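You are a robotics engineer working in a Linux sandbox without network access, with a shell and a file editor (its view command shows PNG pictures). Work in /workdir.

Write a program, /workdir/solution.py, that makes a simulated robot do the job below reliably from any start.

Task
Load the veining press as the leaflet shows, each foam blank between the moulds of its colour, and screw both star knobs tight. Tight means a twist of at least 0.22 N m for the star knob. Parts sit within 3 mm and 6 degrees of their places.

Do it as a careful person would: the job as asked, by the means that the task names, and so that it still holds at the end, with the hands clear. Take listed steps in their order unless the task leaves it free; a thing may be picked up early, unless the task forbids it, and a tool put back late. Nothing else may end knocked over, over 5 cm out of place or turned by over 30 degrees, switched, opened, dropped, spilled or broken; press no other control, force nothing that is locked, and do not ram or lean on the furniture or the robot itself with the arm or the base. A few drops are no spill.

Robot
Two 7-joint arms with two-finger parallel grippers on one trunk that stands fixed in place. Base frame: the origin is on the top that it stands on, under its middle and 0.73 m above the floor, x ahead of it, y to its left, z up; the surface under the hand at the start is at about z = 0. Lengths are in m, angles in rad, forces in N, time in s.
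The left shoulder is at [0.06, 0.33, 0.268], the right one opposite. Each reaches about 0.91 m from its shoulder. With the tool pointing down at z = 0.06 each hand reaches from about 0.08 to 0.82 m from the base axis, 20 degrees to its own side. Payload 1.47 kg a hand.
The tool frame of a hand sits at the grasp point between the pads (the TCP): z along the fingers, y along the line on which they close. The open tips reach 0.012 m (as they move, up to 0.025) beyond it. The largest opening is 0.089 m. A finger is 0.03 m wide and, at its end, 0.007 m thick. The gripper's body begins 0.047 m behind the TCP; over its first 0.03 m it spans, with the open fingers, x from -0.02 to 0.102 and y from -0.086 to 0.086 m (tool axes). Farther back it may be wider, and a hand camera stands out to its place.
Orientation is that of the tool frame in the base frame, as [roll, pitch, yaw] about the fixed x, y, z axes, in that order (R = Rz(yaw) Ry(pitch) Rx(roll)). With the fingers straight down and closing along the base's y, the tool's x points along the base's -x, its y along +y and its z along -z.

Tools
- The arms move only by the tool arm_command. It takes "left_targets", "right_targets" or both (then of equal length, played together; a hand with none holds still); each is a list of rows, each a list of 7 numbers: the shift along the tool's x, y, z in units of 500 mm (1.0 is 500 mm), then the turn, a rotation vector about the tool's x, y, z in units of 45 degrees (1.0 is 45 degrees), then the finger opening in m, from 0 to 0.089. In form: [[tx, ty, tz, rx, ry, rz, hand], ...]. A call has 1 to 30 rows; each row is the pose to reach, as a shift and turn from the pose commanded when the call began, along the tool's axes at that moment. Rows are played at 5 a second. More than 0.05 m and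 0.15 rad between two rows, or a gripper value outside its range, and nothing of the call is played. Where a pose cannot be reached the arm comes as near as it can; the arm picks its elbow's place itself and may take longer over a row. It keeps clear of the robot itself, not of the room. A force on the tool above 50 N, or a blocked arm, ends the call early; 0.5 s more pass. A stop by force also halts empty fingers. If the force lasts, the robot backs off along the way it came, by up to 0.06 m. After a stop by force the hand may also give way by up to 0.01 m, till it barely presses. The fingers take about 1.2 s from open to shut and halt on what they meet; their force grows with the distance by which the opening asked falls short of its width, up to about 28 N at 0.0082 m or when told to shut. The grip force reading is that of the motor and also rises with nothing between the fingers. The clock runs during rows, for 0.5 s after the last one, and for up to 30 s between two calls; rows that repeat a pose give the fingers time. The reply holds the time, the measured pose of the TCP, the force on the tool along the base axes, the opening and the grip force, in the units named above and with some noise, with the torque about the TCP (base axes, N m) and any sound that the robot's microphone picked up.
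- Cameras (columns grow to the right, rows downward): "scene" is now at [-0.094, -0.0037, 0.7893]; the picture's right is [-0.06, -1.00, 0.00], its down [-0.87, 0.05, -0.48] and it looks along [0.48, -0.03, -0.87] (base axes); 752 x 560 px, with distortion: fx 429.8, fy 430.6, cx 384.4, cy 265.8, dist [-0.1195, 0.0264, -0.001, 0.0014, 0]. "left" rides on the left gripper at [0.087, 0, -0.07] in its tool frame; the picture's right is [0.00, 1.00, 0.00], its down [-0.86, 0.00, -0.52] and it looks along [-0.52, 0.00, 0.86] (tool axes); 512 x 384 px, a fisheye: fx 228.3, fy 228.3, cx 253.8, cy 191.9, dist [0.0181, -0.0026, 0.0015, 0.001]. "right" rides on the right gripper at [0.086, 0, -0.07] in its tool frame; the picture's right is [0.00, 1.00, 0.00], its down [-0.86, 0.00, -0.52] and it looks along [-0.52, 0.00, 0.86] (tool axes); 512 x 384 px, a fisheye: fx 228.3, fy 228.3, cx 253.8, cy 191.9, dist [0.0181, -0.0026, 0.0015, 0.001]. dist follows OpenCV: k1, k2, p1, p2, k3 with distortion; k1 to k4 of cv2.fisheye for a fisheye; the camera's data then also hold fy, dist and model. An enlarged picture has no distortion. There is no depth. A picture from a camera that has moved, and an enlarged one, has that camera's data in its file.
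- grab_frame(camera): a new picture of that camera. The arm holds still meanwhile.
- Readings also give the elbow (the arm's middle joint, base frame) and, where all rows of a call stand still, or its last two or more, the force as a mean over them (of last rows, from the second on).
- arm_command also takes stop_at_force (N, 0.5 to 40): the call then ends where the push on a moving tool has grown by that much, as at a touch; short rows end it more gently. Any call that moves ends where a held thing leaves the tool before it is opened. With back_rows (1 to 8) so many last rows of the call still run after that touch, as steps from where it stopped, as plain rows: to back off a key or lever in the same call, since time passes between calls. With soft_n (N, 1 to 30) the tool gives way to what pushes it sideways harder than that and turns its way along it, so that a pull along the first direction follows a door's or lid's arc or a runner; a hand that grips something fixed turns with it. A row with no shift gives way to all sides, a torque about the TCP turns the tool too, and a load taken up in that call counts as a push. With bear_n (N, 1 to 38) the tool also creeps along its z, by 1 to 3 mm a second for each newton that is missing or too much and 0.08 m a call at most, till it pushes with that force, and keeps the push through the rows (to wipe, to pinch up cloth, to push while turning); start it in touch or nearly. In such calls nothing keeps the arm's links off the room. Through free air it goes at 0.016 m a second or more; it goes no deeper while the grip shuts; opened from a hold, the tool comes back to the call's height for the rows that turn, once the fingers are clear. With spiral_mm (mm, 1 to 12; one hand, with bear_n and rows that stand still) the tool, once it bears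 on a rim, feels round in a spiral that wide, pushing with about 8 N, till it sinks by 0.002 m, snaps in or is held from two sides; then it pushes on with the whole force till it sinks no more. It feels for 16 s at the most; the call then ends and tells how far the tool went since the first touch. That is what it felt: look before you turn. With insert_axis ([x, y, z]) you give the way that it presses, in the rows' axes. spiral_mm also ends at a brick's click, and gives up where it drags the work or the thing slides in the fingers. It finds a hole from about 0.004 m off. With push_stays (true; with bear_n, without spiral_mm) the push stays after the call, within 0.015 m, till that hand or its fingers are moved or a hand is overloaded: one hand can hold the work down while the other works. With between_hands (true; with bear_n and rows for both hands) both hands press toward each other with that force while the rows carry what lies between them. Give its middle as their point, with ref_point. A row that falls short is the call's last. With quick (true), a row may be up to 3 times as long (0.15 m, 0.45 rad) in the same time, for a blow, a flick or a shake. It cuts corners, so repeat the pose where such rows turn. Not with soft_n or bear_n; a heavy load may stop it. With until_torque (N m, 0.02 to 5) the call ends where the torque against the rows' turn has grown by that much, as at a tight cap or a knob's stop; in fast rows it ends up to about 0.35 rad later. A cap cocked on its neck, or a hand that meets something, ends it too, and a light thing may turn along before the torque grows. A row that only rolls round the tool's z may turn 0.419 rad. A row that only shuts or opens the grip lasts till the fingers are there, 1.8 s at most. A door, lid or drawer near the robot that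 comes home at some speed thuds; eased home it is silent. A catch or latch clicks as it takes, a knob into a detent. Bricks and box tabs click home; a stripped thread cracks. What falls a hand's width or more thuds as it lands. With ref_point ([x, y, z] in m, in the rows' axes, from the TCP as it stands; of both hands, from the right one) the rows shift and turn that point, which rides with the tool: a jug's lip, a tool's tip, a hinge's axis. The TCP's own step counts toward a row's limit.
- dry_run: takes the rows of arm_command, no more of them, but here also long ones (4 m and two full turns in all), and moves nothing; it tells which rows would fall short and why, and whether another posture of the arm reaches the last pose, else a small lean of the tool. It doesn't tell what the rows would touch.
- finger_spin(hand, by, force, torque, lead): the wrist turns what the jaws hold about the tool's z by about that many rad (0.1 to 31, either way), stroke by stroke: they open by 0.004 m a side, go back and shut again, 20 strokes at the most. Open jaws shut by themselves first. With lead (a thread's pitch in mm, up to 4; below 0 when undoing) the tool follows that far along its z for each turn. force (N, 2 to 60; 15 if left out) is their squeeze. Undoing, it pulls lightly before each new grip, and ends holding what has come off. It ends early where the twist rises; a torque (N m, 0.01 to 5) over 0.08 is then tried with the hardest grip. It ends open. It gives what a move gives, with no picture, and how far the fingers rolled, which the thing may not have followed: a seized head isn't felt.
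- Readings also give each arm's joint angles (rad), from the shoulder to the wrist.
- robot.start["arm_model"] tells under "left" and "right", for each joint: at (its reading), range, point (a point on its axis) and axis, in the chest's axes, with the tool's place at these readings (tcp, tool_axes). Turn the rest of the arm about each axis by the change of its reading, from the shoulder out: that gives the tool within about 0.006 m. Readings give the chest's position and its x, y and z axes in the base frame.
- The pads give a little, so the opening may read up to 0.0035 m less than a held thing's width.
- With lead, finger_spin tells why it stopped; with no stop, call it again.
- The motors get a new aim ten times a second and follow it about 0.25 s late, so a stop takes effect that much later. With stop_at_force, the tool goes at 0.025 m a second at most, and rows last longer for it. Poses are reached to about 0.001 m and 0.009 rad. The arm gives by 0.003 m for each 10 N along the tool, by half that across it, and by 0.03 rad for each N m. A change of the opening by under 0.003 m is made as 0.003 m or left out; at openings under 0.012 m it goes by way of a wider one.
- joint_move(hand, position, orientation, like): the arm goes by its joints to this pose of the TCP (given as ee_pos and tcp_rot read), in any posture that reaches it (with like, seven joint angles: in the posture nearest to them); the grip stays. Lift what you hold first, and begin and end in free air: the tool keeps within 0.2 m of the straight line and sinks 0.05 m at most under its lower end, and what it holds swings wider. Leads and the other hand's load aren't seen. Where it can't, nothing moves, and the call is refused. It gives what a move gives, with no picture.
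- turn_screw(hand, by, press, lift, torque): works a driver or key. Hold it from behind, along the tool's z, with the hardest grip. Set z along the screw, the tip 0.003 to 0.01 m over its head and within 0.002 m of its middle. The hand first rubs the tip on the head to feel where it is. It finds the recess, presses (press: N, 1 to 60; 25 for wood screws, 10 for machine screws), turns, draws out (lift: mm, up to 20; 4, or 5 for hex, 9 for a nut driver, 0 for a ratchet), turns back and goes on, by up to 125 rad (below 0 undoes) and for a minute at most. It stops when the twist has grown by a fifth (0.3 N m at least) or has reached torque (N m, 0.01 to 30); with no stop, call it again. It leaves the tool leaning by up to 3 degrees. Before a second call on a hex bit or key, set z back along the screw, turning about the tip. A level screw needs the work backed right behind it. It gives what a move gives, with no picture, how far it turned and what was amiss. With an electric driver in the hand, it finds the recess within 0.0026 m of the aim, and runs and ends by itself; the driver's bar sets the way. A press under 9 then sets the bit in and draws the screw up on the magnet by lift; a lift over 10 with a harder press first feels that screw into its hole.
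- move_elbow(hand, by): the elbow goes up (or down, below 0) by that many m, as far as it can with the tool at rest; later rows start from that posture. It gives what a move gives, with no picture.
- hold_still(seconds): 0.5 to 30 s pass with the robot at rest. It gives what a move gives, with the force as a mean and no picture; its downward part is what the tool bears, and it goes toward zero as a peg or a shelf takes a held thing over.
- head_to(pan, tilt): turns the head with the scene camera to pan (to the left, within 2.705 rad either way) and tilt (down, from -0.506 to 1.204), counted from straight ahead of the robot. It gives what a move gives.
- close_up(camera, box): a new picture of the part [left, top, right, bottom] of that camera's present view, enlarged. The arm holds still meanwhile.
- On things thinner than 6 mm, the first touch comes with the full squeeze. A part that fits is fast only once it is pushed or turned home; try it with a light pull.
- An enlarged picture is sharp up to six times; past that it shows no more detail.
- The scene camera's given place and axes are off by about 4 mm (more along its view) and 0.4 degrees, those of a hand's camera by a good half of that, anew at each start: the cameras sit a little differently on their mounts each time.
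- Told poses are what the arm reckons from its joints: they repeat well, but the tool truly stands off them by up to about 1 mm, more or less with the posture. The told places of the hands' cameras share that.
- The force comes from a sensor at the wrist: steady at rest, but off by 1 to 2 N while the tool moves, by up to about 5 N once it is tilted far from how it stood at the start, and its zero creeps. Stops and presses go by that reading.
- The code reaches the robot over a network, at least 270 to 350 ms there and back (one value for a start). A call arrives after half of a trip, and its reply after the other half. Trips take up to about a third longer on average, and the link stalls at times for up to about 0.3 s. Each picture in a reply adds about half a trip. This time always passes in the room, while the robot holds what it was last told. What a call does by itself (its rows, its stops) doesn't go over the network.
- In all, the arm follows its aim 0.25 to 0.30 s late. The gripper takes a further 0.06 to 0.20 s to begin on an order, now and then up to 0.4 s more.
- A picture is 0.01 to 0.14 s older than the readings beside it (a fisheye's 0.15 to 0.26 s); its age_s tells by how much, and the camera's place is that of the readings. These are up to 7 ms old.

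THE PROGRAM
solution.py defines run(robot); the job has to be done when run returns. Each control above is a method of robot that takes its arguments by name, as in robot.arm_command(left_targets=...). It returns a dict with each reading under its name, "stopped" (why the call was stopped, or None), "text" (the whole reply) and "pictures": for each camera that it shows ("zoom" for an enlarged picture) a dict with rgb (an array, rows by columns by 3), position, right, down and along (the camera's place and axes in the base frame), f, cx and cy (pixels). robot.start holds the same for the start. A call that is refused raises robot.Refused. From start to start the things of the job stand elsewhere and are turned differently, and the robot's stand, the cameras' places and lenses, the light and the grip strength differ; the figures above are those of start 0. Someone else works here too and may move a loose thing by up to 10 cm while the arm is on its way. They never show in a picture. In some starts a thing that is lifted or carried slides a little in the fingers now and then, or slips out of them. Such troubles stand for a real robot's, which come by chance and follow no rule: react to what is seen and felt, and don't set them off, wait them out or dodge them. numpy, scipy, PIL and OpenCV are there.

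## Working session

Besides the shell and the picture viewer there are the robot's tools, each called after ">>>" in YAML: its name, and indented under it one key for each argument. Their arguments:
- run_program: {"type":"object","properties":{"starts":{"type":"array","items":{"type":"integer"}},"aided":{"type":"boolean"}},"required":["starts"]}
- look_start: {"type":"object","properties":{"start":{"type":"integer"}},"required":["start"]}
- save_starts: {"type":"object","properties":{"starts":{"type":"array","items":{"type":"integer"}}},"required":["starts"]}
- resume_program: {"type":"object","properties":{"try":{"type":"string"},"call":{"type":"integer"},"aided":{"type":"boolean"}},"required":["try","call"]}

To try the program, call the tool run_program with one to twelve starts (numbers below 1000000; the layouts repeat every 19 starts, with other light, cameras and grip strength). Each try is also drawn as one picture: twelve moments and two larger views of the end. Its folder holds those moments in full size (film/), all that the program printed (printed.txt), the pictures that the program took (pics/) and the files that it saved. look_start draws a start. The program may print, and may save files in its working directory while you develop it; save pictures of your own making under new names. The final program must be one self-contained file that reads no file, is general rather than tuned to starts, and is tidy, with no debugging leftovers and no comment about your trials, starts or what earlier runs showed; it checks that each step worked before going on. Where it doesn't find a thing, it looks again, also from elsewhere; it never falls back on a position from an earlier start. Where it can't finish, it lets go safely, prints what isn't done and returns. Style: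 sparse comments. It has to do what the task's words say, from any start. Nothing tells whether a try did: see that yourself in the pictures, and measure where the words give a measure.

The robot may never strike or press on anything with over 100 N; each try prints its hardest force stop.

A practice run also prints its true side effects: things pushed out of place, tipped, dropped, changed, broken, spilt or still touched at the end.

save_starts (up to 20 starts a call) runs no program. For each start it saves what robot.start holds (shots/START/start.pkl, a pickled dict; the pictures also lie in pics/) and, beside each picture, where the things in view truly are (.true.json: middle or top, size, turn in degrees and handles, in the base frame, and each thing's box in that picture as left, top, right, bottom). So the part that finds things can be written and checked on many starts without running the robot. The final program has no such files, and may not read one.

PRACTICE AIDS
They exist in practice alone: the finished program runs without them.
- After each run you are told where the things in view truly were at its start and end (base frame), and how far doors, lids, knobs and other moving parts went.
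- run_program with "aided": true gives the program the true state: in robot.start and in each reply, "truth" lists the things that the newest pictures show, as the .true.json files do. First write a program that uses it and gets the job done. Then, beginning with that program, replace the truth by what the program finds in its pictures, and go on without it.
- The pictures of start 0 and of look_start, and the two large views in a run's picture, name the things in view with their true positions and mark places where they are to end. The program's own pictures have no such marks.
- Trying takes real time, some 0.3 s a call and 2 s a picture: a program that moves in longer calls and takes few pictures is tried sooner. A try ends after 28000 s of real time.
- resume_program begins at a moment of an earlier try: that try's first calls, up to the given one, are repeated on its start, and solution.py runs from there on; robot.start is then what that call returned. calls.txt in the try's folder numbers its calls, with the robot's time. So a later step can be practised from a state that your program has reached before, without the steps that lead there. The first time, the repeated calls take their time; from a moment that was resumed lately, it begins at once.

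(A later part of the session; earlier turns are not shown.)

```bash
cd /workdir && cat src/e_task.py | head -420
```

```text
# ---------------------------------------------------------------- grasps

HOVER = 0.112
STEEPEST = 1.1


class Grasp:
    """The tool's pose on a part, the part's width there, and what speaks against it."""

    def __init__(self, tips, R, width, cost):
        self.width, self.cost = width * MM, cost
        self.T = pose(np.array(tips) * MM, R) @ pose((0, 0, -tip_depth(self.width)))


def pinches(name):
    """Where a part can be pinched: yaw, place along x, width, cost, sideways shifts, heights of the tips."""
    if 'mould' in name:
        heights = (7.5, 11, 2.5) if 'lower' in name else (9, 12.5, 2.5)
        return [(k * 90, 0, 58 if k % 2 else 48, 0, (0, 9, -9), heights) for k in range(4)]
    if 'blank' in name:
        x, width = (-6.4, 29) if 'leaf' in name else (7.5, 33)
        return [(k * 180, x, width, 0, (0,), (-1.8, 0.4)) for k in range(2)]
    if name == 'bar':
        return [(k * 90, 0, 52, 0, (0, 15, -15, 30, -30, 45, -45), (2.5,)) for k in (1, 3)]
    if name == 'knob':
        return [(k * 30, 0, 39 if k % 2 else 34.5, 3 * (k % 2), (0, 5, -5), (7, 2.5)) for k in range(12)]
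    if name == 'sleeve':
        return [(k * 30, 0, 18, 0, (0, 3.5, -3.5, 7, -7), (14, 2.5)) for k in range(12)]
    return [(k * 30, 0, 24, 0, (0,), (-0.8, 1.0)) for k in range(12)]


@functools.cache
def grasps(shape):
    found, top = [], shape.size[2] / MM
    pitches = range(-165, 181, 15) if top > 15 else (0, 15, -15) if top > 10 else range(-90, 91, 15)
    for (yaw, x, width, cost, shifts, heights), pitch in itertools.product(pinches(shape.name), pitches):
        R = turn(2, math.radians(yaw))
        along, corner = math.cos(math.radians(pitch)), 16 * abs(math.sin(math.radians(pitch)))
        reach = 2 * (top < 10 and pitch != 0)
        if abs(along) < 0.3 or reach:
            levels = [top / 2]
        else:
            levels = [h + corner for h in heights] if along > 0 else [top - heights[-1] - corner]
        for shift, (rank, z) in itertools.product(shifts, enumerate(levels)):
            if z < top - 2 or len(levels) == 1 or rank == len(levels) - 1:
                axes = R @ DOWN @ turn(1, math.radians(pitch))
                found.append(Grasp(R @ (shift, 0, z) + (x, 0, 0) + reach * axes[:, 2], axes, width,
                                   cost + 7 * abs(shift) * MM / shape.radius + 1.2 * rank + reach))
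    return found


def lean(T):
    return math.acos(min(1.0, -T[2, 2]))


def lean_cost(T):
    return 6 * lean(T)


def variants(shape, T):
    """The poses in which a part looks the same."""
    period = shape.period or math.pi / 6
    return [T @ pose(R=turn(2, k * period)) for k in range(round(2 * math.pi / period))]


def nearest_variant(shape, T, like):
    yaw = yaw_of(inverse(T) @ like)
    return T @ pose(R=turn(2, yaw - wrap(yaw, shape.period) if shape.period else yaw))


Plan = namedtuple('Plan', 'cost arm thing grasp opening joints goal goals steepest')


class Handler:
    """Takes parts up and lays them down."""

    def __init__(self, robot):
        self.rig = Rig(robot)
        self.failed, self.source = [], None

    def rate(self, arm, T, openings, solids):
        """The cost of bringing the hand down to a pose, with the posture and the opening for it."""
        options = [(np.inf, None)]
        for rank, opening in enumerate(openings):
            points = carry(T, hand_points(opening))
            if clearance(points, [TABLE] + self.rig.board.solids()) > 0.0002:
                gap = clearance(points, solids, 0.008)
                options += [(3 * (1 - gap / 0.008) ** 2 + 0.4 * rank ** 2, opening)] * int(gap > 0.0008)
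        cost, opening = min(options, key=first)
        if opening:
            joints, strained = arm.posture(T)
            if joints is not None:
                high = arm.posture(shifted(T, (HOVER + 0.04 - T[2, 3]) * UP), joints)[0]
                if high is not None and abs(high - joints).max() < 0.9:
                    return cost + strained + 0.3 * strain(high) + lean_cost(T), joints, opening
        return np.inf, None, None

    def landing(self, arm, hold, width, goals, steepest, solids, known):
        """The cheapest of the goals for a part that is held so, and its cost."""
        best = np.inf, None
        for goal in goals:
            T = goal @ hold
            key = arm.name, width, T.round(3).tobytes()
            if lean(T) < steepest and abs(T[2, 1]) < 0.3 and lean_cost(T) < best[0]:
                if key not in known:
                    known[key] = self.rate(arm, T, [width + 0.006], solids)[0]
                best = min(best, (known[key], goal), key=first)
        return best

    def covered(self, thing):
        higher = [t for t in self.rig.loose if t.middle[2] > thing.middle[2] + 0.003]
        return clearance(carry(thing.T, thing.shape.points), [s for t in higher for s in t.shadows()]) < -0.002

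    def plan(self, thing, goals, arms, steepest):
        """The best way for one of the arms to take a thing and to lay it in one of the goal poses."""
        if self.covered(thing):
            return None
        solids, best, known, options = self.rig.obstacles(thing), None, {}, []
        ups = np.array([goal[2, :3] for goal in goals])
        for arm, grasp in itertools.product(arms, grasps(thing.shape)):
            T, least = thing.T @ grasp.T, math.acos(min(1.0, (-ups @ grasp.T[:3, 2]).max()))
            if lean(T) < STEEPEST and abs(T[2, 1]) < 0.7 and least < steepest:
                cost = grasp.cost + 4 * max(0.0, arm.side * (T[1, 3] - self.rig.base.T[1, 3]) + 0.05)
                cost += 2 * self.failed.count((arm, grasp)) + 6 * abs(T[2, 1])
                cost += 0.4 * norm(spin_of(T[:3, :3] @ arm.aim[:3, :3].T))
                options.append((cost + lean_cost(T) + 6 * least, cost, arm, grasp, T))
        for bound, cost, arm, grasp, T in sorted(options, key=first):
            if best and bound >= best.cost:
                break
            more, joints, opening = self.rate(arm, T, grasp.width + np.array([0.014, 0.009, 0.005]), solids)
            if cost + more < (best.cost if best else np.inf):
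                last, goal = self.landing(arm, grasp.T, grasp.width, goals, steepest, solids, known)
                if cost + more + last < (best.cost if best else np.inf):
                    best = Plan(cost + more + last, arm, thing, grasp, opening, joints, goal, goals, steepest)
        return best

    def above(self, arm, T, height=HOVER):
        """The pose over T at which the hand and its load are that high."""
        points = hand_points(arm.opening)
        if arm.held:
            points = np.concatenate([points, carry(arm.held.T, arm.held.shape.corners)])
        return shifted(T, (height - carry(T, points)[:, 2].min()) * UP)

    def rise(self, arm):
        T = self.above(arm, arm.aim)
        if T[2, 3] > arm.aim[2, 3] + 0.002:
            arm.move(T, step=0.016)

    def approach(self, plan):
        """Brings the open hand over the thing and looks closely; returns the plan as it stands after that."""
        rig, arm, thing = self.rig, plan.arm, plan.thing
        rig.park(arm.other)
        for _ in range(3):
            self.failed.append((arm, plan.grasp))
            arm.travel(self.above(arm, thing.T @ plan.grasp.T), plan.joints)
            self.failed.pop()
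            arm.grip(plan.opening)
            if not rig.inspect(arm, thing):
                raise Trouble(f'the {thing.shape.name} is not where it was')
            plan = self.plan(thing, plan.goals, [arm], plan.steepest)
            if not plan:
                raise Trouble(f'the {thing.shape.name} cannot be taken as planned')
            T = thing.T @ plan.grasp.T
            if norm(spin_of(T[:3, :3] @ arm.aim[:3, :3].T)) < 0.35 and norm((T - arm.aim)[:2, 3]) < 0.03:
                break
        else:
            arm.travel(self.above(arm, T), plan.joints)
        arm.grip(plan.opening)
        return plan

    def feel_floor(self, arm, T, width):
        """Touches the floor near the pose T and lifts the tips so that they just clear it when shut to the width."""
        arm.move(shifted(T, -0.003 * UP), guard=3, gently=0.008)
        shut = arm.tool[2, 3] + tip_depth(width) - tip_depth(arm.width)
        arm.move(shifted(arm.aim, (shut + 0.0008 - arm.aim[2, 3]) * UP))
        if arm.tool[2, 3] < shut + 0.0001:
            arm.move(shifted(arm.aim, 0.001 * UP))

    def pick(self, plan):
        plan = self.approach(plan)
        rig, arm, thing, width = self.rig, plan.arm, plan.thing, plan.grasp.width
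        name, T = thing.shape.name, thing.T @ plan.grasp.T
        self.failed.append((arm, plan.grasp))
        entry = shifted(T, 0.025 * (UP - T[:3, 1] * T[2, 1]))
        arm.move(self.above(arm, entry, HOVER - 0.015))
        blocked = abs(T[2, 1]) > 0.04 and arm.move(entry, guard=5)
        lowest = carry(T, hand_points(width))[:, 2].min() - rig.ground(T[:3, 3])
        if lowest < 0.0015 and not blocked:
            self.feel_floor(arm, shifted(T, -lowest * UP), width)
        elif not blocked:
            arm.move(T, guard=5, gently=0.004)
        if arm.tool[2, 3] > T[2, 3] + 0.0035:
            raise Trouble(f'the fingers met something over the {name}')
        arm.grip(width - (0.0045 if 'blank' in name else 0.012))
        if abs(arm.width - width) > (0.006 if name == 'knob' else 0.003) or arm.reading('finger_force') < 3:
            arm.grip(plan.opening)
            raise Trouble(f'the fingers missed the {name}')
        rig.loose.remove(thing)
        self.source = thing.T
        arm.held, arm.held_width = Thing(thing.shape, inverse(arm.tool) @ thing.T), arm.width
        self.rise(arm)
        self.failed.pop()
        return plan

    def measure_hold(self, arm):
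        """Measures how the part lies in the fingers."""
        held, tool = arm.held, arm.tool
        shape, before = held.shape, tool @ held.T
        if shape.radius > 0.1:
            shots = [arm.look(carry(before, (0, y * MM, 0.012)), 0.045) for y in STUDS]
        else:
            shots = [arm.look(carry(before, shape.middle), shape.radius + 0.01)]
        arm.check_hold()
        axes, best = tool[:3, :3], (0, None)
        slides = itertools.product((0, -0.005, 0.005), (0, 0.004, 0.008), (0, -0.2, 0.2))
        for x, z, pitch in sorted(slides, key=np.count_nonzero):
            guess = tool @ pose((x, 0, z + 0.02), turn(1, pitch)) @ pose((0, 0, -0.02)) @ held.T
            T, found, share = refine(shots, shape, guess, [0.004, 0.0015, 0.004, 0.01, 0.12, 0.03], 3 * MM, axes=axes)
            best = max(best, (found * (share > 0.1), T), key=first)
            if best[0] > 0.85:
                break
        found, T = best
        if found < 0.72:
            raise Trouble(f'the {shape.name} does not show in the fingers')
        tilt = np.cross(T[:3, 2], before[:3, 2])
        if norm(tilt) < 0.04 and shape.radius < 0.1:
            guess = lying(shape, carry(T, shape.middle), spin(tilt) @ T[:3, :3])
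            T = refine(shots, shape, guess, [0.004, 0.0015, 0.002, 0.002, 0.004, 0.03], 1.5 * MM, axes=axes)[0]
        held.T = inverse(tool) @ T
        return found

    def release(self, arm):
        thing, arm.held = Thing(arm.held.shape, arm.tool @ arm.held.T), None
        self.rig.last_seen[thing.shape.name] = thing.middle
        arm.grip(arm.held_width + 0.007)
        self.rise(arm)
        return thing

    def spots(self, shape, near, but=None):
        """A few free and level places for a part, near a point."""
        rig, solids, options = self.rig, self.rig.obstacles(but), []
        long = shape.radius > 0.1
        radius, spine = (0.03, np.outer(np.arange(-4, 5) * 0.026, (0, 1, 0))) if long else (shape.radius, np.zeros((1, 3)))
        for x, y in itertools.product(np.arange(0.15, rig.board.T[0, 3] + 0.14, 0.02), np.arange(-0.42, 0.45, 0.02)):
            point = np.array([x, y + rig.board.T[1, 3], 0.008])
            gap = clearance(point + spine, solids, 0.1 + radius) - radius
            rim = lift(circle(radius, n=4), 0)
            grounds = {rig.ground(point + p) for p in np.concatenate([spine[0] + rim, spine[-1] + rim])}
            cramped = max(0.0, 0.27 - math.hypot(x - SHOULDER[0], abs(point[1]) - SHOULDER[1])) + max(0.0, 0.22 - x)
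            if gap > 0.012 and len(grounds) == 1:
                options.append((gap - 0.08 * norm(point - near) - 0.6 * cramped, point * (1, 1, 0) + grounds.pop() * UP))
        chosen = []
        for _, point in sorted(options, key=lambda option: -option[0]):
            if len(chosen) < 5 and all(norm(point - other) > 0.08 for other in chosen):
                chosen.append(point)
        return chosen

    def resting(self, thing, but=None):
        """Lists of poses for a part at free places: first upright, then otherwise, at last as it now leans."""
        shape = thing.shape
        yaws = np.arange(0, 2 * math.pi, math.pi if shape.radius > 0.1 else math.pi / 6)
        spots = self.spots(shape, thing.middle, but)

        def rank(R):
            return round(abs(R[2, 2]) if shape.flip else R[2, 2])

        groups = [list(turns) for _, turns in itertools.groupby(shape.rests, rank)]
        for turns in groups + [[turn(2, -yaw_of(thing.T)) @ thing.T[:3, :3]]] if spots else ():
            yield [lying(shape, spot + standing(shape, R) * UP, turn(2, yaw) @ R)
                   for R in turns for spot in spots for yaw in yaws]

    def lay_down(self, arm, goal):
        T = goal @ inverse(arm.held.T)
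        arm.travel(self.above(arm, T), arm.posture(T)[0])
        with suppress(Trouble):
            self.measure_hold(arm)
        if not arm.held:
            raise Trouble('a part slipped out')
        T = goal @ inverse(arm.held.T)
        arm.move(self.above(arm, T, HOVER - 0.015))
        arm.move(shifted(T, -0.004 * UP), guard=4, gently=0.01)
        self.rig.enter(self.release(arm))

    def put_aside(self, arm):
        """Lays down what the hand holds, at a free place or else where it came from."""
        for goals in self.resting(Thing(arm.held.shape, arm.tool @ arm.held.T)):
            goal = self.landing(arm, inverse(arm.held.T), arm.held_width, goals, STEEPEST, self.rig.obstacles(), {})[1]
            if goal is not None:
                with suppress(Trouble):
                    self.lay_down(arm, goal)
            if not arm.held:
                return
        self.lay_down(arm, self.source)

    def shift(self, thing):
        """Moves a part to a free place, as near to upright as one grasp allows; returns whether it could."""
        for goals in self.resting(thing, thing):
            plan = self.plan(thing, goals, self.rig.arms.values(), STEEPEST)
            if plan:
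                plan = self.pick(plan)
                self.lay_down(plan.arm, plan.goal)
                return True
        return False

    def free(self, thing):
        """Makes a part easier to take: moves it or, if it is hemmed in, a neighbour."""
        points = carry(thing.T, thing.shape.points)
        gaps = {t: clearance(points, t.shadows(), 0.06) for t in self.rig.loose if t is not thing}
        if not any(self.shift(t) for t in [thing] + sorted((t for t in gaps if gaps[t] < 0.06), key=gaps.get)):
            self.rig.forget(thing)
            raise Trouble(f'the {thing.shape.name} cannot be taken')


# ---------------------------------------------------------------- the job

STUD_TOP = 0.079
KNOB_DOWN = 0.061
STAR, STROKE = math.pi / 3, 4 * math.pi / 3
SINK = 1.25 * MM * STROKE / (2 * math.pi)
TWIST = 0.37  # N m, well over the 0.22 asked for


class Seat:
    """A place in the press: its pose on the base, and the height at which a part enters it."""

    def __init__(self, name, y, z, mouth, on=None):
        self.name, self.shape, self.on = name, SHAPES[name], on
        self.T, self.mouth = pose((0, y * MM, z * MM)), mouth * MM
        self.on_stud = self.mouth >= STUD_TOP - MM


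def leaflet():
    lower = {kind: Seat(f'lower {kind} mould', y, 12, 17) for kind, y in POCKETS.items()}
    return [*lower.values(),
            *(Seat(f'{kind} blank', y, 23, 30, lower[kind]) for kind, y in POCKETS.items()),
            *(Seat(f'upper {kind} mould', y, 25, 30, lower[kind]) for kind, y in POCKETS.items()),
            *(Seat('sleeve', y, 12, 79) for y in STUDS), Seat('bar', 0, 44, 79),
            *(Seat('washer', y, 56, 79) for y in STUDS), *(Seat('knob', y, 69, 79) for y in STUDS)]


class Job(Handler):
    def __init__(self, robot):
        super().__init__(robot)
        self.seats, self.tight = leaflet(), []

    def seat_pose(self, seat):
        """Where the part is to lie, in the base's frame."""
        if seat.on:
            return self.rig.seated[seat.on].T @ inverse(seat.on.T) @ seat.T
        return seat.T

    def aim_at(self, arm, seat):
        """The tool pose that puts the held part on its seat."""
        goal = nearest_variant(seat.shape, self.rig.base.T @ self.seat_pose(seat), arm.tool @ arm.held.T)
        return goal @ inverse(arm.held.T)

    def measure_mould(self, seat, shots):
        """Measures the lower mould that a blank or an upper mould goes into."""
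        rig, mould = self.rig, self.rig.seated[seat.on]
        T, found, share = refine(shots, mould.shape, rig.base.T @ mould.T, [0.002, 0.002, 3e-4, 0.002, 0.002, 0.03],
                                 2 * MM, rig.base.solids())
        if found > 0.75 and share > 0.5:
            mould.T = level(inverse(rig.base.T) @ T)

    def insert(self, arm, seat, goal):
        """Lowers the held part on to its seat and lets go."""
        rig = self.rig
        aside = np.array([math.copysign(0.085, arm.aim[0, 3] - goal[0, 3]) * (seat.name == 'bar'), 0, 0])
        T = goal @ inverse(arm.held.T)
        arm.travel(shifted(self.above(arm, T), aside), arm.posture(T)[0])
        depth = seat.mouth - seat.T[2, 3]
        for attempt in range(6):
            self.measure_hold(arm)
            mouth = carry(rig.base.T, seat.T[:3, 3] * (1, 1, 0) + seat.mouth * UP)
            shots = rig.measure_base(arm, mouth - 0.02 * UP * seat.on_stud if seat.name != 'bar' else None)
            if seat.on:
                self.measure_mould(seat, shots[1:])
            T = self.aim_at(arm, seat)
            arm.move(shifted(T, (arm.aim[2, 3] - T[2, 3]) * UP))
            if attempt == 0 and not seat.on_stud:
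                arm.move(shifted(T, (depth + 0.018) * UP), guard=6)
                continue
            if 'blank' in seat.name:
                arm.move(self.above(arm, T, mouth[2] + 0.0012), guard=4, gently=0.004)
                break
            entered = depth - 0.0045 if seat.on_stud else 0.002
            arm.move(shifted(T, (depth - 0.006 if seat.on_stud else -0.0015) * UP), guard=4, gently=0.011)
            if arm.tool[2, 3] - T[2, 3] > entered and attempt >= 2:
                arm.play([arm.row(arm.aim)] * 3, arm.aim, bear_n=8, spiral_mm=3)
                arm.aim = arm.tool
                arm.check_hold()
                T = shifted(arm.aim, (T[2, 3] - arm.aim[2, 3]) * UP)
            if arm.tool[2, 3] - T[2, 3] < entered:
                if seat.on_stud:
                    arm.move(shifted(T, -(0.004 if seat.name == 'knob' else 0.001) * UP), guard=5, gently=0.006)
                break
            arm.move(shifted(arm.aim, (T[2, 3] + depth + 0.022 - arm.aim[2, 3]) * UP))
            if seat.name == 'bar':
                arm.move(shifted(arm.aim, aside))
        else:
            raise Trouble(f'the {seat.name} does not go in')
        self.release(arm)

    def view_seat(self, arm, seat):
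        """The pose, on the base, of the part on a seat; None where none shows there."""
        rig, shape = self.rig, seat.shape
        known = rig.seated.get(seat)
        expected = rig.seated[seat] = known or Thing(shape, self.seat_pose(seat))
        try:
            middle = carry(rig.base.T, expected.middle)
            shot = rig.measure_base(arm, middle if shape.radius < 0.1 else None, shape.radius + 0.015)[-1]
        finally:
            del rig.seated[seat]
            others = rig.blockers()
            rig.seated.update({seat: known} if known else {})
        want = rig.base.T @ expected.T
        if seat.on:
            others = [s for s in others if s.corners[:, 2].max() > want[2, 3] + 0.012]
        if 'blank' in seat.name:
```

```bash
cd /workdir && sed -n 420,610p src/e_task.py
```

```text
        if 'blank' in seat.name:
            cavity = CAVITIES[seat.name.split()[0]]
            others.append(Mouth(carry(want, np.concatenate([lift(cavity, 6.5), lift(cavity, 7.5)]) * MM)))
            if veins(shot, carry(want, lift(0.5 * cavity, 0) * MM)) > 0.04:
                return None
        guesses = [want]
        if seat.name == 'knob':
            guesses = [want @ pose((0, 0, z), turn(2, k * math.pi / 18)) for k in range(6) for z in (0, -0.004, 0.004)]
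        T, found, share = max((refine([shot], shape, G, [0.003, 0.003, 0.004, 0.05, 0.05, 0.1], 3 * MM, others)
                               for G in guesses), key=lambda r: r[1])
        if found > 0.65 and share > 0.3 and colour_miss(shot, shape, T) < 0.3:
            return inverse(rig.base.T) @ T

    def check_seat(self, arm, seat, views=(None, 1.6, -2.6)):
        """Looks whether the seat holds its part as it should, and enters it in the list if so."""
        rig, want = self.rig, self.seat_pose(seat)
        for turned in views:
            if turned is not None:
                rig.view_from(arm, carry(rig.base.T, want[:3, 3]), 0.17, turned)
            T = self.view_seat(arm, seat)
            if T is not None:
                error = inverse(want) @ T
                straight = error[2, 2] > 0.996 and (abs(yaw_of(error)) < 0.08 or seat.shape.period < 1.1)
                if straight and norm(error[:2, 3]) < 0.0025 and abs(error[2, 3]) < 0.003:
                    rig.seated[seat] = Thing(seat.shape, level(T))
                    return True
        return False

    def find(self, seat):
        """Accounts for a missing part, which may lie on this seat."""
        rig = self.rig
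        place = carry(rig.base.T, seat.T[:3, 3])
        if norm((rig.last_seen.get(seat.name, place + 1) - place)[:2]) < 0.03:
            if self.check_seat(rig.nearer_arm(place), seat, (0,)):
                return
        rig.recover(seat.name)
        there = [t for t in rig.loose if t.shape is seat.shape and norm(t.T[:3, 3] - place) < 0.006]
        if there or rig.missing(seat.name) > 0:
            rig.loose = [t for t in rig.loose if t not in there]
            if self.check_seat(rig.nearer_arm(place), seat, (0, 1.6)):
                return
            rig.loose += there
        if rig.missing(seat.name) > 0:
            lids = [t for t in rig.loose if t.shape.size[0] > 1.2 * seat.shape.size[0] and t.middle[2] > 0.017]
            if not any(self.shift(t) for t in sorted(lids, key=lambda t: -t.shape.radius)):
                raise Trouble(f'the {seat.name} is nowhere to be seen')

    def fill(self, seat):
        """Takes one step toward having the part on its seat."""
        rig = self.rig
        things = [t for t in rig.loose if t.shape is seat.shape]
        if not things or (rig.missing(seat.name) > 0 and seat.name in rig.last_seen):
            return self.find(seat)
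        raised = shifted(rig.base.T @ self.seat_pose(seat), (0.015 if 'blank' in seat.name else 0.002 if seat.name != 'washer' else 0.005) * UP)
        plans = [self.plan(t, variants(seat.shape, raised), rig.arms.values(), 0.55) for t in things]
        if not any(plans):
            return self.free(things[0])
        plan = self.pick(min(filter(None, plans), key=lambda p: p.cost))
        self.insert(plan.arm, seat, plan.goal)
        if not self.check_seat(plan.arm, seat):
            raise Trouble(f'the {seat.name} does not sit right')
        del rig.last_seen[seat.name]

    def measure_knob(self, arm, seat):
        knob, T = self.rig.seated[seat], self.view_seat(arm, seat)
        if T is None:
            raise Trouble('a knob does not show on its stud')
        knob.T = nearest_variant(knob.shape, level(T), knob.T)

    def reach_knob(self, arm, seat):
        """Brings the open fingers round a knob, with the wrist turned back for a stroke."""
        rig, knob = self.rig, self.rig.seated[seat]
        rig.park(arm.other)
        holds = [Grasp((0, 0, 7), turn(2, k * STAR) @ DOWN, 34.5, 0).T for k in range(6)]
        postures = [arm.posture(rig.base.T @ knob.T @ hold, centred=True) for hold in holds]
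        (joints, cost), hold = min(zip(postures, holds), key=lambda option: option[0][1])
        if joints is None:
            raise Trouble('a knob is out of reach')
        hold = hold @ pose(R=turn(2, -STROKE / 2))
        arm.travel(self.above(arm, rig.base.T @ knob.T @ hold), joints - np.eye(7)[6] * arm.side * STROKE / 2)
        arm.grip(0.05)
        self.measure_knob(arm, seat)
        T = rig.base.T @ knob.T @ hold
        arm.move(self.above(arm, T, HOVER - 0.005))
        if arm.move(T, guard=5):
            raise Trouble('the fingers met something over a knob')

    def run_down(self, arm, knob):
        """Turns a knob stroke by stroke; returns whether it came to a stop."""
        strokes = (knob.T[2, 3] - KNOB_DOWN) / SINK
        for stroke in range(round(strokes) + 3):
            if abs(arm.width - 0.034) > 0.004:
                raise Trouble('the fingers missed a knob')
            start = arm.aim
            stopped = arm.roll(STROKE, 0.4 if stroke < strokes - 2 else 0.2, 0.0012, until_torque=0.08)
            turned = wrap(yaw_of(inverse(start) @ arm.aim) - STROKE / 2) + STROKE / 2
            sunk = min(SINK * turned / STROKE, max(0.0, knob.T[2, 3] - KNOB_DOWN))
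            knob.T = knob.T @ pose(-sunk * UP, turn(2, -turned))
            back = round(turned / STAR) * STAR
            if back > 0:
                arm.roll(-back, 0.4, sunk - (start[2, 3] - arm.aim[2, 3]), [0.05], [0.05, 0.0])
            if stopped:
                return True
        return False

    def tighten(self, arm, idle):
        """Turns on in small steps; returns whether the twist that tells a tight knob was felt."""
        for _ in range(26):
            arm.roll(0.045, 0.4, after=[0.0] * 2)
            if arm.reading('moment')[2] - idle > TWIST:
                arm.play([arm.row(arm.aim)] * 3, arm.aim)
                if arm.reading('moment')[2] - idle > 0.9 * TWIST:
                    return True
        return False

    def screw(self, seat):
        """Screws a knob down and tight, and sees that it then sits on its washer."""
        arm, knob = self.rig.arms['left'], self.rig.seated[seat]
        self.reach_knob(arm, seat)
        idle = arm.reading('moment')[2]
        arm.grip(0.0)
        tight = self.run_down(arm, knob) and self.tighten(arm, idle)
        arm.grip(0.05)
        self.rise(arm)
        self.measure_knob(arm, seat)
        if tight and knob.T[2, 3] > KNOB_DOWN + 0.0018:
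            raise Trouble('a knob has stuck short of its washer')
        if tight:
            self.tight.append(seat)

    def regroup(self, trouble):
        """Gets both hands empty and clear after a step has failed."""
        rig = self.rig
        for arm in rig.arms.values():
            arm.aim = arm.tool
            if not arm.held and arm.reading('finger_force') > 2:
                arm.grip(arm.width + 0.012)
            self.rise(arm)
            if arm.held:
                self.put_aside(arm)
        if isinstance(trouble, Moved) and rig.surveyed:
            rig.find_base(rig.overview()[0])

    def persist(self, what, step, done, tries=12):
        trouble = None
        for _ in range(tries):
            try:
                if trouble:
                    self.regroup(trouble)
                    trouble = None
                if not done():
                    step()
                if done():
                    return
            except Trouble as caught:
                print(f'{what}: {caught}')
                trouble = trouble if isinstance(trouble, Moved) else caught
        raise Trouble(what)

    def work(self):
        rig = self.rig
        self.persist('finding the press', rig.survey, lambda: rig.surveyed, 4)
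        for seat in self.seats:
            self.persist(f'placing the {seat.name}', lambda: self.fill(seat), lambda: seat in rig.seated)
        for seat in (self.seats[-2], self.seats[-1], self.seats[-2]):
            count = self.tight.count(seat)
            self.persist('screwing a knob', lambda: self.screw(seat), lambda: self.tight.count(seat) > count, 6)

    def finish(self):
        """Leaves the hands empty and clear, and tells what is not done."""
        with suppress(Trouble):
            self.regroup(None)
        for arm in self.rig.arms.values():
            with suppress(Trouble):
                self.rig.park(arm)
        left = [f'placing the {seat.name}' for seat in self.seats if seat not in self.rig.seated]
        left += ['tightening a knob' for seat in self.seats[-2:] if seat not in self.tight]
        print('Not done: ' + ', '.join(left) if left else 'The press is loaded and both knobs are tight.')


def run(robot):
    job = Job(robot)
    try:
        job.work()
    except Trouble as trouble:
        print('Gave up', trouble)
    job.finish()
```

```bash
cd /workdir && cat src/c_arm.py
```

```text
# ---------------------------------------------------------------- the arms

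SHOULDER = np.array([0.06, 0.33, 0.2679])
UPPER_ARM, FOREARM = np.array([0.0525, 0, 0.293]), np.array([-0.0775, 0, 0.3425])
WRIST, TOOL = np.array([-0.076, 0, 0.097]), 0.1498
HALF_TURN, DOWN = np.diag([-1.0, -1.0, 1.0]), np.diag([-1.0, 1.0, -1.0])
JOINT_RANGE = (-2.6, -1.7, -2.0, 0.55, -1.7, 0.15, -3), (2.6, 1.7, 2.0, 3.08, 1.7, 2.9, 3)
WIDEST = 0.089
HAND_BALLS = np.array([(0, 0, -0.2, 0.05), (0, 0, -0.12, 0.055), (0, 0.045, -0.065, 0.04), (0, -0.045, -0.065, 0.04),
                       (0.087, 0, -0.08, 0.03), (-0.04, 0, -0.1, 0.03), (0, 0.035, 0, 0.028), (0, -0.035, 0, 0.028)])
BALL_RADII = np.append([0.062, 0.05, 0.05, 0.058, 0.058, 0.055, 0.05, 0.05, 0.05], HAND_BALLS[:, 3])


class Trouble(Exception):
    """A step did not work; it may on another attempt."""


class Moved(Trouble):
    """The press has to be found again."""


def downward(p, yaw=0.0):
    """A tool pose with the fingers down; at yaw 0 the camera is on the robot's side."""
    return pose(p, turn(2, yaw) @ DOWN)


def tip_depth(opening):
    return math.sqrt(0.055 ** 2 - (opening / 2 - 0.009) ** 2) - 0.0299


def box_points(xs, ys, zs, step):
    axes = [np.linspace(a, b, math.ceil(abs(b - a) / step) + 1) for a, b in (xs, ys, zs)]
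    return np.stack(np.meshgrid(*axes), -1).reshape(-1, 3)


FINGER = ((0, 7), (4, 7.5), (8, 8.5), (14, 11), (20, 13), (30, 17), (40, 21), (50, 27), (60, 34), (75, 48))
BODY = np.concatenate([box_points((-0.021, 0.021), (-0.05, 0.05), (-0.042, -0.042), 0.007),
                       box_points((-0.038, 0.038), (-0.055, 0.055), (-0.062, -0.062), 0.01),
                       box_points((0.03, 0.108), (-0.022, 0.022), (-0.06, -0.06), 0.008),
                       box_points((0.108, 0.108), (-0.022, 0.022), (-0.1, -0.06), 0.015),
                       box_points((-0.062, -0.062), (-0.035, 0.035), (-0.12, -0.078), 0.012),
                       box_points((-0.06, 0.06), (-0.06, 0.06), (-0.2, -0.12), 0.04)])


def finger_points(opening, side, step=0.0055):
    return np.concatenate([box_points((-0.016, 0.016), side * (opening / 2 + np.array([0, thick * MM])),
                                      [tip_depth(opening) - up * MM] * 2, step) for up, thick in FINGER])


@functools.lru_cache(64)
def hand_points(opening):
    return np.concatenate([finger_points(opening, 1), finger_points(opening, -1), BODY])


def hand_solids(opening):
    palm = Solid(box_points((-0.022, 0.022), (-0.06, 0.06), (-0.08, -0.041), 1))
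    return [Solid(finger_points(opening - 0.002, side, 1)) for side in (1, -1)] + [palm]


def links(side, q):
    """The tool's place and axes and the balls that enclose the arm, for rows of joint angles."""
    shoulder = SHOULDER * (1, -side, 1)
    R2 = turn(2, side * q[:, 0]) @ turn(1, q[:, 1])
    R3 = R2 @ turn(2, side * q[:, 2])
    R4 = R3 @ turn(1, q[:, 3])
    R6 = R4 @ turn(2, side * q[:, 4]) @ turn(1, q[:, 5])
    R = R6 @ turn(2, side * q[:, 6]) @ HALF_TURN
    elbow = shoulder + R3 @ UPPER_ARM
    wrist = elbow + R4 @ FOREARM
    tcp = wrist + R6 @ WRIST + R[..., 2] * TOOL
    housing = elbow - side * 0.075 * R4[..., 1]
    balls = [shoulder + side * 0.07 * R2[..., 1], 0.6 * shoulder + 0.4 * elbow, 0.3 * shoulder + 0.7 * elbow,
             elbow, housing, 0.7 * housing + 0.3 * wrist, 0.35 * housing + 0.65 * wrist,
             wrist + 0.04 * R6[..., 1], wrist - 0.04 * R6[..., 1]]
    return tcp, R, np.stack(balls + [tcp + R @ b for b in HAND_BALLS[:, :3]], 1)


def solutions(side, T):
    """The joint angles that reach a tool pose with the wrist bent down, in steps of the last joint."""
    q7 = np.linspace(-2.9, 2.9, 233)
    R6 = T[:3, :3] @ HALF_TURN @ turn(2, -side * q7)
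    d = T[:3, 3] - T[:3, 2] * TOOL - R6 @ WRIST - SHOULDER * (1, -side, 1)
    a, b = norm(UPPER_ARM), norm(FOREARM)
    straight = math.atan2(UPPER_ARM[0], UPPER_ARM[2]) - math.atan2(FOREARM[0], FOREARM[2])
    with np.errstate(invalid='ignore'):
        q4 = straight + np.arccos((norm(d) ** 2 - a * a - b * b) / (2 * a * b))
        d4 = turn(1, -q4) @ UPPER_ARM + FOREARM
        d6 = np.einsum('nji,nj->ni', R6, d)
        q6 = wrap(-np.arccos(d4[:, 2] / np.hypot(d6[:, 0], d6[:, 2])) - np.arctan2(d6[:, 0], d6[:, 2]))
    d5 = np.einsum('nij,nj->ni', turn(1, q6), d6)
    q5 = wrap(np.arctan2(0, d4[:, 0]) - np.arctan2(d5[:, 1], d5[:, 0]))
    R3 = R6 @ turn(1, -q6) @ turn(2, -q5) @ turn(1, -q4)
    q = np.concatenate([np.stack([side * np.arctan2(lean * R3[:, 1, 2], lean * R3[:, 0, 2]),
                                  lean * np.arccos(R3[:, 2, 2].clip(-1, 1)),
                                  side * np.arctan2(lean * R3[:, 2, 1], -lean * R3[:, 2, 0]), q4, side * q5, q6, q7], 1)
                        for lean in (1, -1)])
    upright = abs(q[:, 1]) < 0.03  # there the first and the third joint share one axis
    q[upright, 0], q[upright, 2] = wrap(q[upright, 0] + q[upright, 2]), 0
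    return q[(q > JOINT_RANGE[0]).all(1) & (q < JOINT_RANGE[1]).all(1)]


def strain(q):
    """How far postures are from an easy one, with the elbow up and no joint near its end."""
    over = np.maximum(abs(q) - (1.5, 1.0, 0, 2.85, 0, 2.3, 2.2), 0)
    return over ** 2 @ (3, 2, 0.7, 25, 0.2, 3, 4)


class Arm:
    def __init__(self, rig, name):
        self.rig, self.name, self.side = rig, name, 1 if name == 'right' else -1
        self.aim, self.opening = self.tool, min(self.width, WIDEST)
        self.correction = np.eye(4)
        self.held, self.held_width = None, 0.0
        self.parked = self.joints
        picture = rig.robot.start['pictures'][name]
        self.lens = picture
        self.mount = inverse(self.tool) @ Shot(picture).told

    def reading(self, key):
        return np.array(self.rig.state[f'{self.name}_{key}'], float)

    @property
    def tool(self):
        return pose(self.reading('ee_pos'), Rotation.from_euler('xyz', self.reading('tcp_rot')).as_matrix())

    @property
    def joints(self):
        return self.reading('joint angles')

    @property
    def width(self):
        return float(self.reading('gripper_width'))

    @property
    def other(self):
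        return self.rig.arms['left' if self.name == 'right' else 'right']

    def room(self, q, others):
        """The least distance of each posture from the walls, the mast, the other arm and the arm's own foot."""
        balls = links(self.side, q)[2]
        low, high = self.rig.walls
        gaps = [np.minimum(balls - low, high - balls)[..., :2].min(2) - BALL_RADII,
                balls[:, :10, 2] - BALL_RADII[:10] - 0.07, norm(balls[..., :2]) - 0.06 - BALL_RADII]
        for side in (1, -1):
            foot = balls[:, 7:] - SHOULDER * (1, side, 1)
            foot[..., 2] = np.maximum(foot[..., 2], 0)
            gaps.append(norm(foot) - 0.06 - BALL_RADII[7:])
        theirs = links(-self.side, others[None])[2][0]
        gaps.append((norm(balls[:, :, None] - theirs) - BALL_RADII).min(2) - BALL_RADII)
        gaps.append((norm(balls[:, 9:, None] - balls[:, None, :3]) - BALL_RADII[:3]).min(2) - BALL_RADII[9:] + 0.015)
        return np.concatenate(gaps, 1).min(1)

    def posture(self, T, near=None, centred=False):
        """The best joint angles for a tool pose, with the other arm parked, and their cost."""
        q = solutions(self.side, T)
        if len(q):
            cost = strain(q) if near is None else 0.2 * strain(q) + 3 * norm(q - near) ** 2
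            cost = cost + 3 * centred * q[:, 6] ** 2
            order = np.argsort(cost)[:160]
            q, room = q[order], self.room(q[order], self.other.parked)
            cost = np.where(room > 0.012, cost[order] + 40 * np.maximum(0.035 - room, 0), np.inf)
            if np.isfinite(cost.min()):
                return q[cost.argmin()], cost.min()
        return None, np.inf

    def path_clear(self, start, end, solids):
        share = np.linspace(0, 1, max(6, math.ceil(abs(end - start).max() / 0.04)))[:, None]
        q = start + share * (end - start)
        places, axes, _ = links(self.side, q)
        line = places[0] + share * (places[-1] - places[0])
        if norm(places[:, None] - line).min(1).max() > 0.17 or places[:, 2].min() < line[:, 2].min() - 0.04:
            return False
        room = self.room(q, self.other.joints)
        if room.min() < min(0.012, room[0] - 0.003, max(room[-1] - 0.003, 0.006)):
            return False
        points = hand_points(self.opening)[::3]
        if self.held:
            points = np.concatenate([points, carry(self.held.T, self.held.shape.points[::3])])
        gaps = [min(clearance(p, solids), p[:, 2].min() - 0.02)
                for p in (carry(pose(*link), points) for link in zip(places, axes))]
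        return min(gaps) > min(0.012, gaps[0] - 0.002, gaps[-1] - 0.002)

    def route(self, T, near):
        """The poses and postures on a clear way to a pose."""
        start, goal = self.joints, self.posture(T, near)[0]
        if goal is None:
            raise Trouble('a pose is out of reach')
        here, solids, halfway = self.tool, self.rig.obstacles(), (start + goal) / 2
        middle = pose((here + T)[:3, 3] / 2 + (0.04, 0, 0.03), links(self.side, halfway[None])[1][0])
        home = downward((0.36, -self.side * 0.2, 0.26), self.side * math.pi / 2)
        stops = [(V, self.posture(V, like)[0]) for V, like in (
            (shifted(here, 0.1 * UP), start), (middle, halfway), (home, None), (shifted(T, 0.1 * UP), goal))]
        stops = [(here, start)] + [stop for stop in stops if stop[1] is not None] + [(T, goal)]
        clear = functools.cache(lambda a, b: self.path_clear(stops[a][1], stops[b][1], solids))
        last = len(stops) - 1
        for vias in (c for n in range(last) for c in itertools.combinations(range(1, last), n)):
            if all(map(clear, (0, *vias), (*vias, last))):
                return [stops[k] for k in (*vias, last)]
        raise Trouble('there is no clear way')

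    def travel(self, T, near=None):
        """Goes by the joints to a pose in free air."""
        for V, q in self.route(T, near):
            stop = self.rig.call('joint_move', hand=self.name, position=V[:3, 3].tolist(), like=q.tolist(),
                                 orientation=Rotation.from_matrix(V[:3, :3]).as_euler('xyz').tolist())['stopped']
            self.aim = self.tool
            self.check_hold()
            if stop or norm(self.aim[:3, 3] - V[:3, 3]) > 0.006:
                raise Trouble(f'the {self.name} arm did not arrive: {stop}')

    def row(self, T, opening=None):
        step = inverse(self.aim) @ T
        return [*(step[:3, 3] / 0.5).tolist(), *(spin_of(step[:3, :3]) / (math.pi / 4)).tolist(),
                float(self.opening if opening is None else opening)]

    def play(self, rows, end, **options):
        """Plays rows that lead to the pose end; returns why they stopped, or None."""
        stop = self.rig.call('arm_command', **{self.name + '_targets': rows}, **options)['stopped']
        miss = inverse(end) @ self.tool
        reached = not stop and norm(miss[:3, 3]) < 2.2 * MM and norm(spin_of(miss[:3, :3])) < 0.02
        self.aim = end if reached else self.tool
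        return stop

    def move(self, T, guard=None, gently=0.0, step=0.02):
        """Moves straight to a pose, the last stretch gently; returns whether something stopped it."""
        shift, twist = T[:3, 3] - self.aim[:3, 3], spin_of(T[:3, :3] @ self.aim[:3, :3].T)
        slow = min(gently / max(norm(shift), 1e-6), 1.0)
        n = max(math.ceil(max(norm(shift) / step, norm(twist) / 0.12) * (1 - slow)), int(slow < 1))
        shares = [(1 - slow) * k / n for k in range(1, n + 1)]
        n = min(math.ceil(slow * norm(shift) / (1.3 * MM)), 30 - n)
        shares += [1 - slow + slow * k / n for k in range(1, n + 1)]
        rows = [self.row(pose(self.aim[:3, 3] + s * shift, spin(s * twist) @ self.aim[:3, :3])) for s in shares or [1]]
        stop = self.play(rows, T, **({'stop_at_force': guard} if guard else {}))
        self.check_hold()
        if not stop and norm(self.tool[:3, 3] - T[:3, 3]) > 0.005:
            raise Trouble(f'the {self.name} arm fell short')
        return bool(stop)

    def roll(self, angle, step, push=0.0, before=(), after=(), **options):
        """Pushes along the tool's z and rolls round it, between two lists of openings; returns whether it stopped."""
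        n = math.ceil(abs(angle) / step)
        self.opening = before[-1] if before else self.opening
        rows = [[0, 0, 0, 0, 0, 0, opening] for opening in before]
        rows += [[0, 0, push / 0.5, 0, 0, angle * k / n / (math.pi / 4), self.opening] for k in range(n + 1)]
        rows += [rows[-1][:6] + [opening] for opening in after]
        self.opening = rows[-1][6]
        return bool(self.play(rows, self.aim @ pose((0, 0, push), turn(2, angle)), **options))

    def grip(self, opening):
        opening = float(np.clip(opening, 0, WIDEST))
        if abs(opening - self.opening) > 0.001:
            self.opening = opening
            self.play([self.row(self.aim)], self.aim)

    def check_hold(self):
        if self.held and (self.width < self.held_width - 0.004 or self.reading('finger_force') < 2):
            name, self.held = self.held.shape.name, None
            self.rig.last_seen[name] = self.tool[:3, 3] * (1, 1, 0)
            raise Trouble(f'the {name} slipped out')

    def look(self, point, radius):
        """An enlarged picture of the ball of that radius round a point."""
        tool = self.tool
        x, y, z = local = carry(inverse(tool @ self.correction @ self.mount), point)
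        off_axis = max(math.hypot(x, y), 1e-9)
        uv = self.lens['f'] * math.atan2(off_axis, z) / off_axis * local[:2] + (self.lens['cx'], self.lens['cy'])
        half = max(self.lens['f'] * math.atan(radius / norm(local)), 30)
        picture = self.rig.close_up(self.name, self.lens, uv, np.array([half, half]))
        blockers = [s.at(tool) for s in hand_solids(self.width)]
        return Shot(picture, tool @ self.correction @ inverse(tool), self.rig.casts[self.name], blockers)
```

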